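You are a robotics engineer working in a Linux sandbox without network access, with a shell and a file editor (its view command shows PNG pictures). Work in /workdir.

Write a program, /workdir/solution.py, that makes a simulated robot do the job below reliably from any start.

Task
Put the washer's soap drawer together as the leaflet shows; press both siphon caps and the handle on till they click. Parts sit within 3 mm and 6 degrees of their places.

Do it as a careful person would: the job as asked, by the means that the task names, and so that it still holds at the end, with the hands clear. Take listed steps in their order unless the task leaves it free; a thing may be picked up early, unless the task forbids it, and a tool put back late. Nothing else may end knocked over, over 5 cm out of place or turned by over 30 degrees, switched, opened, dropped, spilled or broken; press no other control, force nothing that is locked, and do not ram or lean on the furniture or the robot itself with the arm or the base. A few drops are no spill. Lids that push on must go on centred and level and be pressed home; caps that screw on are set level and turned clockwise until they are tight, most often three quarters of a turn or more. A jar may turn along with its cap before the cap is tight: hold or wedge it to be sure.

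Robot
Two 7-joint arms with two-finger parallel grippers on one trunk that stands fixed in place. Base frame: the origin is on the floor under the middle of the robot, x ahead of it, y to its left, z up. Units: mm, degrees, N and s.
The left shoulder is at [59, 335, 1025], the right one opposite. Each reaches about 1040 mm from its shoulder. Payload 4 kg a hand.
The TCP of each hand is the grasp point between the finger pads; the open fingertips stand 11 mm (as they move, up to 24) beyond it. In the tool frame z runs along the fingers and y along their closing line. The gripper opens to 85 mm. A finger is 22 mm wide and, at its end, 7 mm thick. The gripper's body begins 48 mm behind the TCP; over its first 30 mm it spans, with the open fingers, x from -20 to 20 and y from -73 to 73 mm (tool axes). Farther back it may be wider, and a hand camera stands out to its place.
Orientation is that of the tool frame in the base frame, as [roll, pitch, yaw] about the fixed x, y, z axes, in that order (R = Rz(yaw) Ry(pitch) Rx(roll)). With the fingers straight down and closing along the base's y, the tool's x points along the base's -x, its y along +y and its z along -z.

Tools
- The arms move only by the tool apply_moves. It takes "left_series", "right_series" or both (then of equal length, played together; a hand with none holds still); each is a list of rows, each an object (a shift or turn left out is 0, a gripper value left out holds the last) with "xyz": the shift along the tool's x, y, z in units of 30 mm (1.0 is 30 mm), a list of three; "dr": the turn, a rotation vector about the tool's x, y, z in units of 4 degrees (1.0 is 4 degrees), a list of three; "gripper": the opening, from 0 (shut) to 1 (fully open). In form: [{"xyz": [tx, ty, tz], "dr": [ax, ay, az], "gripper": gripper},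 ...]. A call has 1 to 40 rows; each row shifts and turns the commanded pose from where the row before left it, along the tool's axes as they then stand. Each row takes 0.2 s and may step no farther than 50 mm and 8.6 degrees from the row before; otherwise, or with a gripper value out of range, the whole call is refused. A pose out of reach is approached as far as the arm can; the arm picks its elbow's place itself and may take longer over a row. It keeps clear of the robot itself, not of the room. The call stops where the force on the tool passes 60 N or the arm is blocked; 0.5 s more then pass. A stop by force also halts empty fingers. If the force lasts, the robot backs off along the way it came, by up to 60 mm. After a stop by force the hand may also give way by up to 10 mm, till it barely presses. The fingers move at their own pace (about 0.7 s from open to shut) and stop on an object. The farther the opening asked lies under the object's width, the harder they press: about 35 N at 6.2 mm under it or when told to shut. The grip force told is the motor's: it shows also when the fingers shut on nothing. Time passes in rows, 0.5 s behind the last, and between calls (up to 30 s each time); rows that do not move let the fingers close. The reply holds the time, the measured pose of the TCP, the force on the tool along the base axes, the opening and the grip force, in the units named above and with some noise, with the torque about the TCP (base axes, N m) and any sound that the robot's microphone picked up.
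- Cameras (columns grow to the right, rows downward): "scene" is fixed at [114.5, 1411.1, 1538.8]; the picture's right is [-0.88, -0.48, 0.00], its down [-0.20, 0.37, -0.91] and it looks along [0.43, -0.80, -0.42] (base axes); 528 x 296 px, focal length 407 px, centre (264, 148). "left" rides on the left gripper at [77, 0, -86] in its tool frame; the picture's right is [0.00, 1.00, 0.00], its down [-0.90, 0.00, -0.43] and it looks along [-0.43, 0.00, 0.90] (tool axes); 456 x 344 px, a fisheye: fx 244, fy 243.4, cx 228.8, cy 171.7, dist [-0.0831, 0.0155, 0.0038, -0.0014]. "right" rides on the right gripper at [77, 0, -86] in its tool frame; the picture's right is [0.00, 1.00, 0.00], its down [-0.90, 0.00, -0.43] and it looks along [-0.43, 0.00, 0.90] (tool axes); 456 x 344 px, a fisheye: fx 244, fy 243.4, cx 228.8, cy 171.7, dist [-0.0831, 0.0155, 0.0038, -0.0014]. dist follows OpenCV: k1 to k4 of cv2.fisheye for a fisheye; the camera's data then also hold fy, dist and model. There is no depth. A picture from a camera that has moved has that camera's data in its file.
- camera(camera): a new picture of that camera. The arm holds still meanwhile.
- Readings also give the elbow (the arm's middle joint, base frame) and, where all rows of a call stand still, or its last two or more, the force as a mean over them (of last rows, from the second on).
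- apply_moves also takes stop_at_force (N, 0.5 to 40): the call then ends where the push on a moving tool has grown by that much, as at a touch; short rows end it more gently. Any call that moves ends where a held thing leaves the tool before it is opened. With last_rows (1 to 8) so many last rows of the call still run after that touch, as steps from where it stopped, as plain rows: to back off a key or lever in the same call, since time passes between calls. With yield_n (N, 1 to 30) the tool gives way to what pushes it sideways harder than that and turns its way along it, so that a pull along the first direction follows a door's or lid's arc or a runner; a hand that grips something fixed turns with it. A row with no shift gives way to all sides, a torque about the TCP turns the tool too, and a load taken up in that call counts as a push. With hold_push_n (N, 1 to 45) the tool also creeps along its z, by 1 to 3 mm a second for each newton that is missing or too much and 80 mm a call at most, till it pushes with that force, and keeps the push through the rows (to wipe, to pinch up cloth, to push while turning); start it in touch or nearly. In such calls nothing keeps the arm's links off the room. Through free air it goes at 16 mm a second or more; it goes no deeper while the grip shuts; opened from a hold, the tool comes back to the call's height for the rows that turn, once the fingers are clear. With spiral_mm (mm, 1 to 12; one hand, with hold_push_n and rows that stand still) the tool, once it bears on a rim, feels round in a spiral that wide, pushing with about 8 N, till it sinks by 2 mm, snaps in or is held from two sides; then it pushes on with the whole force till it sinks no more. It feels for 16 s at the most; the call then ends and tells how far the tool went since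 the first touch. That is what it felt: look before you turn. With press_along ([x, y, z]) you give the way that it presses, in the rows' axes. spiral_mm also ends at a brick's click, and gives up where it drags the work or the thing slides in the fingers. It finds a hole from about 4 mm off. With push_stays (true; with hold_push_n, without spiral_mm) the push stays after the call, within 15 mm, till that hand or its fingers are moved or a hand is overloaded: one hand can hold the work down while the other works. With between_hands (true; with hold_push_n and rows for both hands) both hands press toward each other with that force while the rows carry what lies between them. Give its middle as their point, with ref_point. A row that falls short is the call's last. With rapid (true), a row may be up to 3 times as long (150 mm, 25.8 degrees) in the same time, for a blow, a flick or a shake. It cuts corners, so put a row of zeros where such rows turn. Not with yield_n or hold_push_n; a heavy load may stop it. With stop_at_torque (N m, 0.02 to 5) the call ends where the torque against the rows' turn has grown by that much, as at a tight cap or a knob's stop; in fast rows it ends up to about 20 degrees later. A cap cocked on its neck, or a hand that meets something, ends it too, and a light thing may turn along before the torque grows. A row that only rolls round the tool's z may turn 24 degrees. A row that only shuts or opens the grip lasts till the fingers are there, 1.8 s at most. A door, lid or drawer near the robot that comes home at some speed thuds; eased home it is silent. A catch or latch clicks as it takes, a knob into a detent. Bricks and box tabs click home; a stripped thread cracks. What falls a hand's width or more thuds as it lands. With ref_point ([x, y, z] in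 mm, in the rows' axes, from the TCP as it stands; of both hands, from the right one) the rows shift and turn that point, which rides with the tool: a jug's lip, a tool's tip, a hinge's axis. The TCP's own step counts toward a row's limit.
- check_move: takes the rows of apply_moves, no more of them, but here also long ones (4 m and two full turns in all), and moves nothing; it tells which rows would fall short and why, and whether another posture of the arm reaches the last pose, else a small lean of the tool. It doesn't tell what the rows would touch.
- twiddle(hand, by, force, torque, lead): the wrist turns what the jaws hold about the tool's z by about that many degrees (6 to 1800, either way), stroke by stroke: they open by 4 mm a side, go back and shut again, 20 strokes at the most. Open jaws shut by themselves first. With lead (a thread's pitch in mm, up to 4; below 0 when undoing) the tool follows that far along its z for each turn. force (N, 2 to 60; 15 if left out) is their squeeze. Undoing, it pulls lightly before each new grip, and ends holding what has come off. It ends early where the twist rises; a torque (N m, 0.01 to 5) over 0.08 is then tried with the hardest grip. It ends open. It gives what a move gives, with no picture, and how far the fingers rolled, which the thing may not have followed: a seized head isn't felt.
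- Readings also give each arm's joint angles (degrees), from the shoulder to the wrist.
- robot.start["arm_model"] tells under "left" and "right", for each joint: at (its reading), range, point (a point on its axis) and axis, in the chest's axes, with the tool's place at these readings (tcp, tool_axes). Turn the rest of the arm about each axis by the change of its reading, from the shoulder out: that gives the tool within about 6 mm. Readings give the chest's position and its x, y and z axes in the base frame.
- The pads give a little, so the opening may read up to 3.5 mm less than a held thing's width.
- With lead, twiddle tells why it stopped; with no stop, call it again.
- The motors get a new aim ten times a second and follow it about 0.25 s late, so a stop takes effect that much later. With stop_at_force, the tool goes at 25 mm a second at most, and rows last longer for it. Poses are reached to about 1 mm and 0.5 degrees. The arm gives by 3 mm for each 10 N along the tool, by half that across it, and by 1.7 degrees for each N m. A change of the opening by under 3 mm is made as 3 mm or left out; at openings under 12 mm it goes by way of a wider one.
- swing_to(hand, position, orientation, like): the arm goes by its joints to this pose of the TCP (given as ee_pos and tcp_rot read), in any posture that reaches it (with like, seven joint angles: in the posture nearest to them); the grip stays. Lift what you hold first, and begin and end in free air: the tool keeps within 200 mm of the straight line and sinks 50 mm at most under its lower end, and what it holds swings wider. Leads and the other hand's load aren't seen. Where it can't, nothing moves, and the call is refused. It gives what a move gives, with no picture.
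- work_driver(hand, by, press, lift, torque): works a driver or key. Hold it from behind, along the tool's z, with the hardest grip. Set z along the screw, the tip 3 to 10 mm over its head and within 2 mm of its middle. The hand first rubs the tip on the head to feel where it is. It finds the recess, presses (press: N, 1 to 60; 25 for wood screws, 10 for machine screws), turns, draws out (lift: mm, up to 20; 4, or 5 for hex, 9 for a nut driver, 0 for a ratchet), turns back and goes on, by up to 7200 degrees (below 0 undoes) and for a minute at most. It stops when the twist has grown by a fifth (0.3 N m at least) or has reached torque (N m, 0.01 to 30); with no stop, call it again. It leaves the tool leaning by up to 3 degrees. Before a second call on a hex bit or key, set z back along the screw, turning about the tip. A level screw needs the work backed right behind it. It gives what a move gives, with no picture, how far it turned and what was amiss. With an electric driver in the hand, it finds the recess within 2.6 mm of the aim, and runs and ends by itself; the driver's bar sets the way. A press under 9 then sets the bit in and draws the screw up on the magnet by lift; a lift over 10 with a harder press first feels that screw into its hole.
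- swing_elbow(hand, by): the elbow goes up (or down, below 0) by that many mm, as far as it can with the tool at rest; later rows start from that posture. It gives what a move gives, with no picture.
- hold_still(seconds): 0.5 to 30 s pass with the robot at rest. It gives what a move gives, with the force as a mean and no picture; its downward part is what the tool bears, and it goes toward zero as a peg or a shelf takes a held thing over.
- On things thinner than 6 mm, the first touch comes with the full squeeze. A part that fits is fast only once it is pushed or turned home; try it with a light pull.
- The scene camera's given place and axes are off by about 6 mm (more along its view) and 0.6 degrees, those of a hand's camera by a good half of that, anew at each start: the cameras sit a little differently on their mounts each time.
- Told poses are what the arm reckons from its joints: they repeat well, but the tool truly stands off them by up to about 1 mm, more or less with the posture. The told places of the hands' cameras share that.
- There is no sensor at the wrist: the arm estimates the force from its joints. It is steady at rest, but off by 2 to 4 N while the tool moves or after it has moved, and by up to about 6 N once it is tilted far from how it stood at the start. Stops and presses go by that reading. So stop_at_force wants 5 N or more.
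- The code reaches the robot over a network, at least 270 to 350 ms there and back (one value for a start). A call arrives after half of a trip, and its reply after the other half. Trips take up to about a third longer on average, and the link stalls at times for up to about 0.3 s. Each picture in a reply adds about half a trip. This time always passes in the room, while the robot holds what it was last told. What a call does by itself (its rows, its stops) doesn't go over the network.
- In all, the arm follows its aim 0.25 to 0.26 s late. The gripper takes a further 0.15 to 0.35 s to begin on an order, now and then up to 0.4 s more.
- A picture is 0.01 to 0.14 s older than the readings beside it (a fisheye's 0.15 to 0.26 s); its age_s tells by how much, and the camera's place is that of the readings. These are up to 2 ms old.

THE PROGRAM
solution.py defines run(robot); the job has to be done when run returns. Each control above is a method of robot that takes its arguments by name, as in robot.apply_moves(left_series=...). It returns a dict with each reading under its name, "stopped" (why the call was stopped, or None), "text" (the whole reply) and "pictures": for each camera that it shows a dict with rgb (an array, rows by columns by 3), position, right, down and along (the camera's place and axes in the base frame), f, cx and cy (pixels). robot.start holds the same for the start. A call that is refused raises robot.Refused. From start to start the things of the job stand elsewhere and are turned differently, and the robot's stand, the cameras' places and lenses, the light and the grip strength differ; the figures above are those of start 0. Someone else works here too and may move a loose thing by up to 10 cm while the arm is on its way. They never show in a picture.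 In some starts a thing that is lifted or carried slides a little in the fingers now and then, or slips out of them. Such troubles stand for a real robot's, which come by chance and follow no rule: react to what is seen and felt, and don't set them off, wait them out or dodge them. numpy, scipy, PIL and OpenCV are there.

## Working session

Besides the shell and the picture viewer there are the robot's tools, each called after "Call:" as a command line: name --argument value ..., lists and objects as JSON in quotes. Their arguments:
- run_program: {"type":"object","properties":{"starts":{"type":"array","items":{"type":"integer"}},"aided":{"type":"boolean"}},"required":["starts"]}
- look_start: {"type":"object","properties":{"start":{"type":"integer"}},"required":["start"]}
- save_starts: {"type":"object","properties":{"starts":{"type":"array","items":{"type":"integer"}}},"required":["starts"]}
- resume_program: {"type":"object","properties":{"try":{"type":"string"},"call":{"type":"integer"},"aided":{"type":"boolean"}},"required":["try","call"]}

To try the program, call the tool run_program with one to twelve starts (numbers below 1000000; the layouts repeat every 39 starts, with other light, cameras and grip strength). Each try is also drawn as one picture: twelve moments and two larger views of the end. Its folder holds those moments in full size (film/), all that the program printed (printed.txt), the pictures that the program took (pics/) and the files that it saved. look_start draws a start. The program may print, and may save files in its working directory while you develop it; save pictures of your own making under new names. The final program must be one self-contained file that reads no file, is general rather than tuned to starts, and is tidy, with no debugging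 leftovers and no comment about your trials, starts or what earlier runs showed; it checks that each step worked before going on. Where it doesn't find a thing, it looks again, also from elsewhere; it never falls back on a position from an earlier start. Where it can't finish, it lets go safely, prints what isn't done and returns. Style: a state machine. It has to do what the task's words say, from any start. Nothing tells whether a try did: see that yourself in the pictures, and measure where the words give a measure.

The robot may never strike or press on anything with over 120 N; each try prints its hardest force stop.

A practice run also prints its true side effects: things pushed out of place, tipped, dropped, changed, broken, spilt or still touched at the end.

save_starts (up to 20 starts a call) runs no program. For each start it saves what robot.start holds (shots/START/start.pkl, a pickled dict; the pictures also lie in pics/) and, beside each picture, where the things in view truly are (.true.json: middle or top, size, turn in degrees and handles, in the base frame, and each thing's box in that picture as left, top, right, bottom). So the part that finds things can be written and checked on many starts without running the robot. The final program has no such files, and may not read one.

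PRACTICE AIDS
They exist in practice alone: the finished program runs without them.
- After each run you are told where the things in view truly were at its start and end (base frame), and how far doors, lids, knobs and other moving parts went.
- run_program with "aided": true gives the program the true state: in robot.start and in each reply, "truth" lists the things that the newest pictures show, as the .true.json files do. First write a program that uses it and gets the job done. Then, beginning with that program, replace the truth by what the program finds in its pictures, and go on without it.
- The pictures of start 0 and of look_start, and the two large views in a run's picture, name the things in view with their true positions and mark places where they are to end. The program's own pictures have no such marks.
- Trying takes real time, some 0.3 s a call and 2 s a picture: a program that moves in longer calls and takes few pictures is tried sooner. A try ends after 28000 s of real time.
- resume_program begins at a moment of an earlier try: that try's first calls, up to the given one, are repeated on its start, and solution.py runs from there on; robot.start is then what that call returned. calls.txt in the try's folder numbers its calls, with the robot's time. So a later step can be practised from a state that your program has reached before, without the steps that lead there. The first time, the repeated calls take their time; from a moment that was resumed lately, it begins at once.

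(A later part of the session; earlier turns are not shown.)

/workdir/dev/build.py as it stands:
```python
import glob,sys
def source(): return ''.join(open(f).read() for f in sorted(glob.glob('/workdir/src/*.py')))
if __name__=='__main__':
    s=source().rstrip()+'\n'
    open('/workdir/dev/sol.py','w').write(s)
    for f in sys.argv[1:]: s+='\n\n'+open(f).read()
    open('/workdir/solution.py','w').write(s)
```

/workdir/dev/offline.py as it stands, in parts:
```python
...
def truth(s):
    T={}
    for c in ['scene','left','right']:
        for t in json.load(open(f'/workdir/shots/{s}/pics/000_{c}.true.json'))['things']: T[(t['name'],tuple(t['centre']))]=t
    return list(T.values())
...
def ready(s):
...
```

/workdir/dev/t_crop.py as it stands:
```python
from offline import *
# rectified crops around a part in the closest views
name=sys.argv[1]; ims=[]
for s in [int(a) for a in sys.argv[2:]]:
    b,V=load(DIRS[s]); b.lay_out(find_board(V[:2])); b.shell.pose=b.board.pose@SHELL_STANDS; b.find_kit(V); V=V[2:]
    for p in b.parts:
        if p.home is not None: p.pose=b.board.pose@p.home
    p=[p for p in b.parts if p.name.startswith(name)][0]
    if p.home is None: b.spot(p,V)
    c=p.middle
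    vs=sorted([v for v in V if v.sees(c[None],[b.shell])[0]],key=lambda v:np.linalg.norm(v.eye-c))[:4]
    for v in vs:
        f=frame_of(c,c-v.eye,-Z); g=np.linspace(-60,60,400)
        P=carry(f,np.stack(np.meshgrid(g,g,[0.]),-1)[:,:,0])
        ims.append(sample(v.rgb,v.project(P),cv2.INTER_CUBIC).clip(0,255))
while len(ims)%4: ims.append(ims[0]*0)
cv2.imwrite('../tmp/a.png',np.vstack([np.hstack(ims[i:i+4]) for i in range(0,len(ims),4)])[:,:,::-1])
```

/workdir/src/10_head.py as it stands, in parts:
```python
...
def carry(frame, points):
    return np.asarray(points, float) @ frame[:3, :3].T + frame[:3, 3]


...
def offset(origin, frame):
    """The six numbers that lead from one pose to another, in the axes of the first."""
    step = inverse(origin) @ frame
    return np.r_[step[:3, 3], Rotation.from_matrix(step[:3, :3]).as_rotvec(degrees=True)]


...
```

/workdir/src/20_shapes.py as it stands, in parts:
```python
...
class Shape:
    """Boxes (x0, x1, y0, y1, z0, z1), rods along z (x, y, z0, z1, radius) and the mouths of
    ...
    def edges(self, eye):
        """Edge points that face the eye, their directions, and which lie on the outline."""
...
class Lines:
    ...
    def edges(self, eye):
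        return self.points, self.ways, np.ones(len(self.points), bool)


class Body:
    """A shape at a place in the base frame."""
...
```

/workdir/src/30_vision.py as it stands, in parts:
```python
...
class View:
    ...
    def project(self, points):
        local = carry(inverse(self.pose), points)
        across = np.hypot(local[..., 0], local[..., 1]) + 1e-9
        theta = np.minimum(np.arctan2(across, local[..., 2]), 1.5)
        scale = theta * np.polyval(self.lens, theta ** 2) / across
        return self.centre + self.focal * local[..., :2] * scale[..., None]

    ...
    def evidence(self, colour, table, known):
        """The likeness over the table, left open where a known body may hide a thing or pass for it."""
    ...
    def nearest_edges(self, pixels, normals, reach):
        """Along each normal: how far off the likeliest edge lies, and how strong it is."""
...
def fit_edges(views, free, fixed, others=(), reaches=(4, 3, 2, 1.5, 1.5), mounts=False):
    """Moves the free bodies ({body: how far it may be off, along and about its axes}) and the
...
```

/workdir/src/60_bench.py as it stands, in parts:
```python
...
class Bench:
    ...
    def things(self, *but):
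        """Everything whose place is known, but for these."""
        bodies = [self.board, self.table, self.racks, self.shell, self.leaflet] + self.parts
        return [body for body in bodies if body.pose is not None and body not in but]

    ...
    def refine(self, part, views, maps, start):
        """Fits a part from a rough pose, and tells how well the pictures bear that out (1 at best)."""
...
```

View /workdir/tmp/a.png

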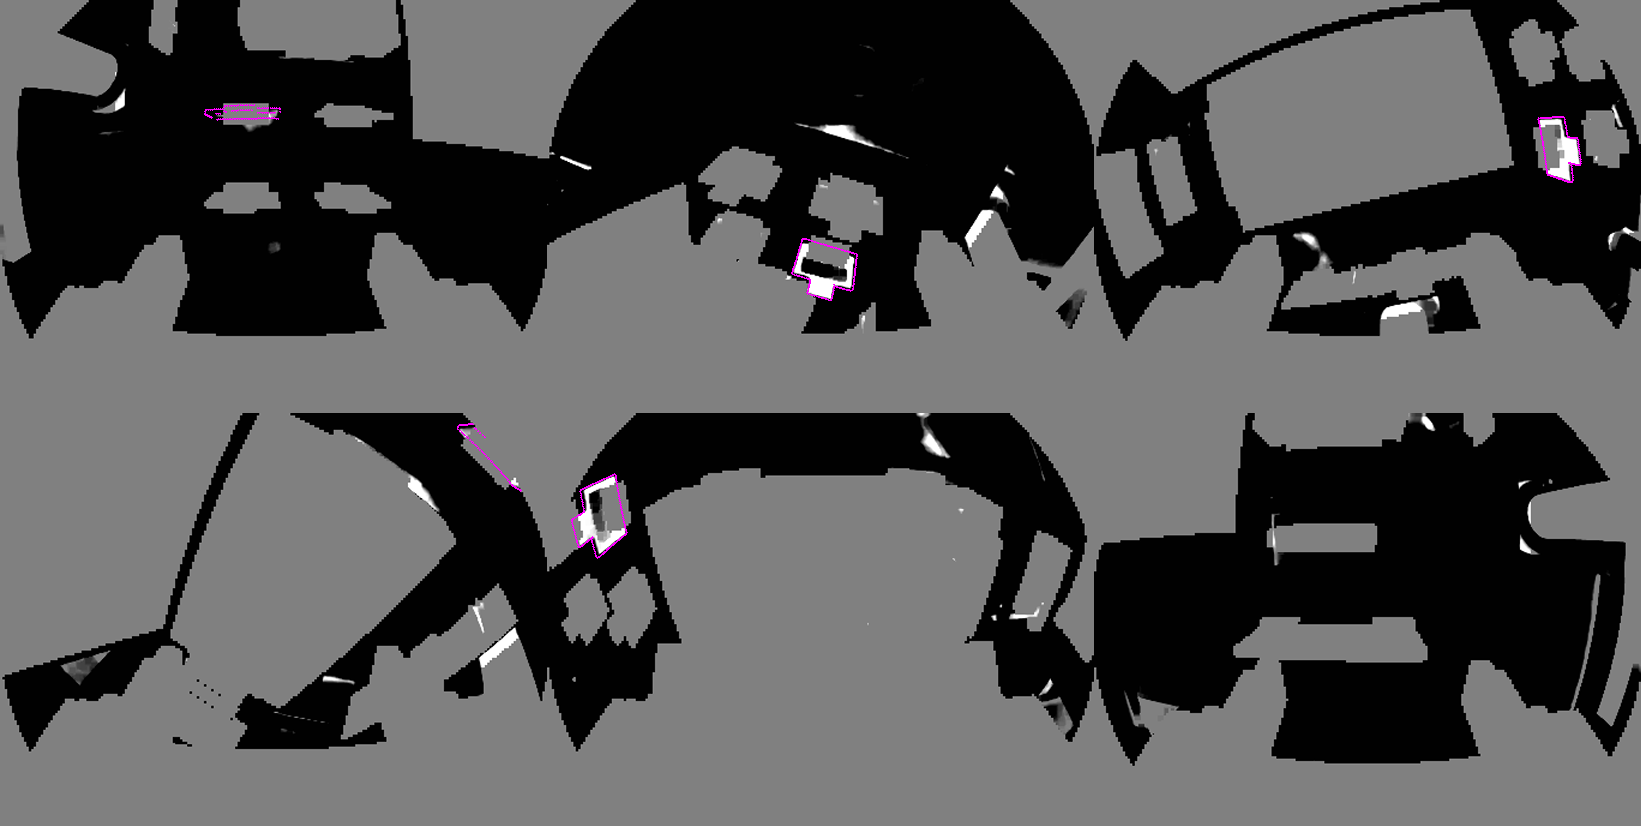

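```bash
cd /workdir/dev; export OMP_NUM_THREADS=1 OPENBLAS_NUM_THREADS=1; python3 - <<'E'
from offline import *
for s in range(29):
    print(s,[(t['centre'][2],t['size'],t['tilt']) for t in truth(s) if 'flap' in t['name'] or 'cover' in t['name']])
E
```

```text
0 [(784.0, [4.0, 63.0, 68.0], 0), (763.0, [94.0, 70.0, 26.0], 0)]
1 [(784.0, [4.0, 63.0, 68.0], 0), (763.0, [94.0, 70.0, 26.0], 0)]
2 [(784.0, [4.0, 63.0, 68.0], 0), (763.0, [94.0, 70.0, 26.0], 0)]
3 [(784.0, [4.0, 63.0, 68.0], 0), (763.0, [94.0, 70.0, 26.0], 0)]
4 [(784.0, [4.0, 63.0, 68.0], 0), (763.0, [94.0, 70.0, 26.0], 0)]
5 [(784.0, [4.0, 63.0, 68.0], 0), (763.0, [94.0, 70.0, 26.0], 0)]
6 [(784.0, [4.0, 63.0, 68.0], 0), (763.0, [94.0, 70.0, 26.0], 0)]
7 [(784.0, [4.0, 63.0, 68.0], 0), (763.0, [94.0, 70.0, 26.0], 0)]
8 [(784.0, [4.0, 63.0, 68.0], 0), (763.0, [94.0, 70.0, 26.0], 0)]
9 [(784.0, [4.0, 63.0, 68.0], 0), (763.0, [94.0, 70.0, 26.0], 0)]
10 [(784.0, [4.0, 63.0, 68.0], 0), (763.0, [94.0, 70.0, 26.0], 0)]
11 [(784.0, [4.0, 63.0, 68.0], 0), (763.0, [94.0, 70.0, 26.0], 0)]
12 [(784.0, [4.0, 63.0, 68.0], 0), (761.0, [94.0, 70.0, 26.0], 10)]
13 [(784.0, [4.0, 63.0, 68.0], 0), (763.0, [94.0, 70.0, 26.0], 0)]
14 [(784.0, [4.0, 63.0, 68.0], 0), (763.0, [94.0, 70.0, 26.0], 0)]
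15 [(784.0, [4.0, 63.0, 68.0], 0), (763.0, [94.0, 70.0, 26.0], 0)]
16 [(784.0, [4.0, 63.0, 68.0], 0), (763.0, [94.0, 70.0, 26.0], 0)]
17 [(784.0, [4.0, 63.0, 68.0], 0), (763.0, [94.0, 70.0, 26.0], 0)]
18 [(784.0, [4.0, 63.0, 68.0], 0), (763.0, [94.0, 70.0, 26.0], 0)]
19 [(784.0, [4.0, 63.0, 68.0], 0), (763.0, [94.0, 70.0, 26.0], 0)]
20 [(784.0, [4.0, 63.0, 68.0], 0), (763.0, [94.0, 70.0, 26.0], 0)]
21 [(784.0, [4.0, 63.0, 68.0], 0), (763.0, [94.0, 70.0, 26.0], 0)]
22 [(784.0, [4.0, 63.0, 68.0], 0), (763.0, [94.0, 70.0, 26.0], 0)]
23 [(784.0, [4.0, 63.0, 68.0], 0), (763.0, [94.0, 70.0, 26.0], 0)]
24 [(784.0, [4.0, 63.0, 68.0], 0), (763.0, [94.0, 70.0, 26.0], 0)]
25 [(784.0, [4.0, 63.0, 68.0], 0), (763.0, [94.0, 70.0, 26.0], 0)]
26 [(784.0, [4.0, 63.0, 68.0], 0), (763.0, [94.0, 70.0, 26.0], 0)]
27 [(784.0, [4.0, 63.0, 68.0], 0), (763.0, [94.0, 70.0, 26.0], 0)]
28 [(784.0, [4.0, 63.0, 68.0], 0), (763.0, [94.0, 70.0, 26.0], 0)]
```

```bash
cd /workdir/dev; export OMP_NUM_THREADS=1 OPENBLAS_NUM_THREADS=1; cat > t_s.py <<'E'
from offline import *
for s in (0,1,12,17,25):
    b,V=ready(s)
    for p in b.parts[2:7]+[b.parts[8]]:
        maps=b.evidence(p,V); h=p.pose; m=b.refine(p,V,maps,p.pose)
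        print(s,p.name,round(m,2),offset(h,p.pose).round(1))
E
python3 t_s.py & python3 t_crop.py gel 17 2>/dev/null; cp ../tmp/a.png ../tmp/b.png; python3 t_crop.py short 17 2>/dev/null; wait; python3 -c "
import cv2,numpy as np
cv2.imwrite('../tmp/a.png',np.vstack([cv2.imread('../tmp/b.png'),cv2.imread('../tmp/a.png')]))"
```

```text
0 long divider 0.79 [ 0.   0.7  0.6  0.4 -0.1 -0. ]
0 short divider 0.79 [ 0.6  0.2 -0.9  0.8 -0.1 -1. ]
0 short divider 0.83 [-0.1  0.9 -3.5  0.1  0.3 -0. ]
0 sieve 0.22 [-0.4 -0.5 -2.4 -0.5  0.6 -0. ]
0 gel flap 0.8 [ 1.4 -1.  -1.1 -0.7 -0.8 -1.2]
0 front panel 0.89 [ 0.1  0.5  0.2 -0.  -0.   0.1]
1 long divider 0.83 [-0.2  0.7  0.5  0.6 -0.1 -0. ]
1 short divider 0.84 [ 0.   0.7 -2.7  0.  -0.1 -1. ]
1 short divider 0.81 [ 0.3  0.5 -1.  -0.2 -0.  -0.7]
1 sieve 0.31 [ 0.2 -2.  -1.8 -2.   0.4 -0.4]
1 gel flap 0.83 [ 0.6 -1.1 -0.5 -1.2 -0.3 -0.4]
1 front panel 0.91 [ 0.1  0.6  0.4 -0.  -0.1  0.1]
12 long divider 0.77 [-0.1  1.2 -2.1  2.9 -0.1 -0.2]
12 short divider 0.85 [-0.1  0.7 -3.6  0.8  0.3 -1. ]
12 short divider 0.87 [-0.   0.1 -2.4  0.2  0.1 -0.2]
12 sieve 0.66 [ 0.3 -3.3 -2.3 -3.6 -0.1 -0.4]
12 gel flap 0.87 [ 0.3 -0.4 -0.8 -0.   0.1 -0.1]
12 front panel 0.89 [ 0.2  0.6 -0.1  0.  -0.3  0.1]
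17 long divider 0.83 [ 0.   0.6  1.   0.5 -0.2 -0.1]
17 short divider 0.81 [ 0.2  0.5 -2.6 -0.1 -0.3 -0.7]
17 short divider 0.84 [ 0.5  0.9 -2.4  0.6 -0.3 -0.2]
17 sieve 0.65 [ 0.2 -0.5 -2.1  0.1  0.1  0. ]
17 gel flap 0.88 [ 0.6  0.  -4.1  0.5  0.3 -0.1]
17 front panel 0.9 [ 0.   0.1  0.5 -0.   0.2 -0.1]
25 long divider 0.71 [ 0.3  1.8  0.5  4.9 -0.2  0.1]
25 short divider 0.79 [ 0.3  0.1 -3.5  0.1  0.5 -0.7]
25 short divider 0.89 [ 0.1 -0.1 -3.2 -0.3  0.4  0.2]
25 sieve 0.63 [ 0.3 -0.4 -2.1  0.2 -0.2  0.1]
25 gel flap 0.88 [ 0.8 -0.3 -4.5  0.2 -0.2 -0.2]
25 front panel 0.88 [-0.3  1.2  0.4  0.1  0.1 -0.1]
```

View /workdir/tmp/a.png

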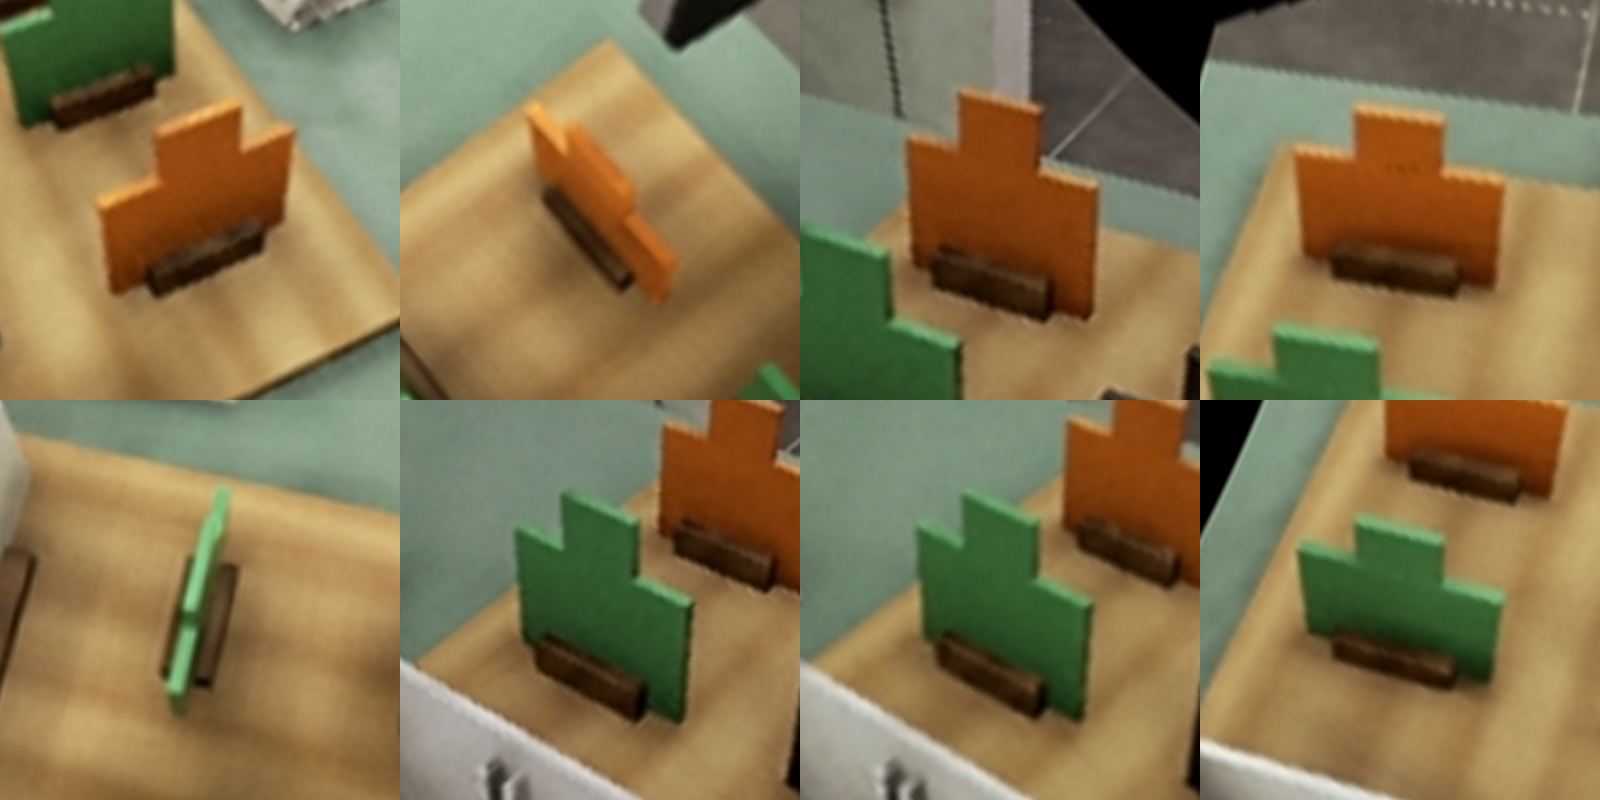

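```bash
cd /workdir/dev; export OMP_NUM_THREADS=1 OPENBLAS_NUM_THREADS=1; cat > dims.py <<'E'
from offline import *
def fitdims(make,P,data,spread,steps=(2,1,.5),free=None):
    """data: list of (views, place, others)"""
    def ev(P):
        sh=make(*P); tot=0;n=0;offs=[]
        for V,place,others in data:
            c=Body(sh,place.copy()); d0=[v.drift.copy() for v in V]
            fit_edges(V,{c:np.array(spread)},[],others,reaches=(2.5,1.5))
            for v,dd in zip(V,d0):
                p,nn=v.edges(c,[c]+others)
                if len(p):
                    d,st=v.nearest_edges(v.project(carry(c.pose,p)),nn,2); tot+=(np.exp(-(d/.5)**2)*(st>4)).sum(); n+=len(d)
                v.drift=dd
            offs.append(offset(place,c.pose))
        return round(tot/n,4),np.mean(offs,0).round(1)
    P=np.array(P,float); best=ev(P); print(P,best)
    for st in steps:
        for i in free or range(len(P)):
            for d in (st,-st):
                while True:
                    Q=P.copy();Q[i]+=d; r=ev(Q)
                    if r[0]>best[0]: P,best=Q,r
                    else: break
        print(P,best,flush=True)
E
cat > t_d1.py <<'E'
from dims import *
which=sys.argv[1]; data=[]
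for s in (0,1,13,17,25,28):
    b,V=ready(s)
    for p in {'g':b.parts[3:5],'o':b.parts[6:7],'l':b.parts[2:3],'s':b.parts[5:6]}[which]:
        data.append(([v for v in V if np.linalg.norm(v.eye-p.middle)<330],p.pose,b.things(p)))
if which=='l':
    fitdims(lambda w,h,a,c,t:Shape([(-w,w,-2,2,0,h),(a,c,-2,2,h,t)]),[115.5,52,-30,0,70],data,[1,1,.01,1,.01,.5])
else:
    fitdims(lambda w,h,tw,t:Shape([(-w,w,-2,2,0,h),(-tw,tw,-2,2,h,t)]),[31.5,48,12,66],data,[1,1,.01,1,.01,.5])
E
(python3 t_d1.py g; python3 t_d1.py s) > ../tmp/o1 & (python3 t_d1.py o; python3 t_d1.py l); wait; cat ../tmp/o1
```

```text
[31.5 48.  12.  66. ] (np.float64(0.5025), array([ 0.1, -0.7, -0. , -0. , -0. ,  0.2]))
[31.5 50.  12.  68. ] (np.float64(0.5696), array([ 0.3, -0.3,  0. , -0.3, -0. ,  0.1]))
[30.5 48.  12.  68. ] (np.float64(0.6301), array([-0.2, -0.7,  0. ,  0.1, -0. ,  0.2]))
[31.  49.  12.5 68.5] (np.float64(0.6922), array([ 0. , -0.3,  0. , -0.1, -0. ,  0.1]))
[115.5  52.  -30.    0.   70. ] (np.float64(0.7316), array([-0.1,  0.8,  0. ,  0.3, -0. , -0. ]))
[115.5  52.  -32.    2.   70. ] (np.float64(0.7465), array([-0.1,  0.8,  0. ,  0.3, -0. , -0. ]))
[115.5  52.  -33.    3.   70. ] (np.float64(0.7613), array([-0.1,  0.8,  0. ,  0.3, -0. , -0. ]))
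[115.5  52.5 -32.5   3.   70.5] (np.float64(0.7641), array([-0.2,  0.9,  0. ,  0.6, -0. , -0. ]))
[31.5 48.  12.  66. ] (np.float64(0.5651), array([ 0.3, -0.4,  0. ,  0.1, -0. , -0.2]))
[31.5 50.  12.  68. ] (np.float64(0.5892), array([ 0.3, -0.1,  0. ,  0. , -0. , -0.2]))
[31.5 49.  13.  68. ] (np.float64(0.6363), array([ 0.3, -0.2,  0. , -0. , -0. , -0.2]))
[31.  49.  12.5 69. ] (np.float64(0.7004), array([ 0.2, -0.2,  0. , -0.1, -0. ,  0.1]))
[31.5 48.  12.  66. ] (np.float64(0.614), array([ 0.1, -0.4,  0. , -0.1,  0. ,  0.1]))
[31.5 48.  12.  68. ] (np.float64(0.6457), array([ 0.1, -0.6,  0. , -0.3,  0. ,  0.1]))
[31.5 48.  13.  68. ] (np.float64(0.6647), array([-0. , -0.7,  0. , -0.3, -0. ,  0.1]))
[31.  48.5 12.5 68. ] (np.float64(0.7775), array([ 0.2, -0.3,  0. , -0.3,  0. ,  0. ]))
```

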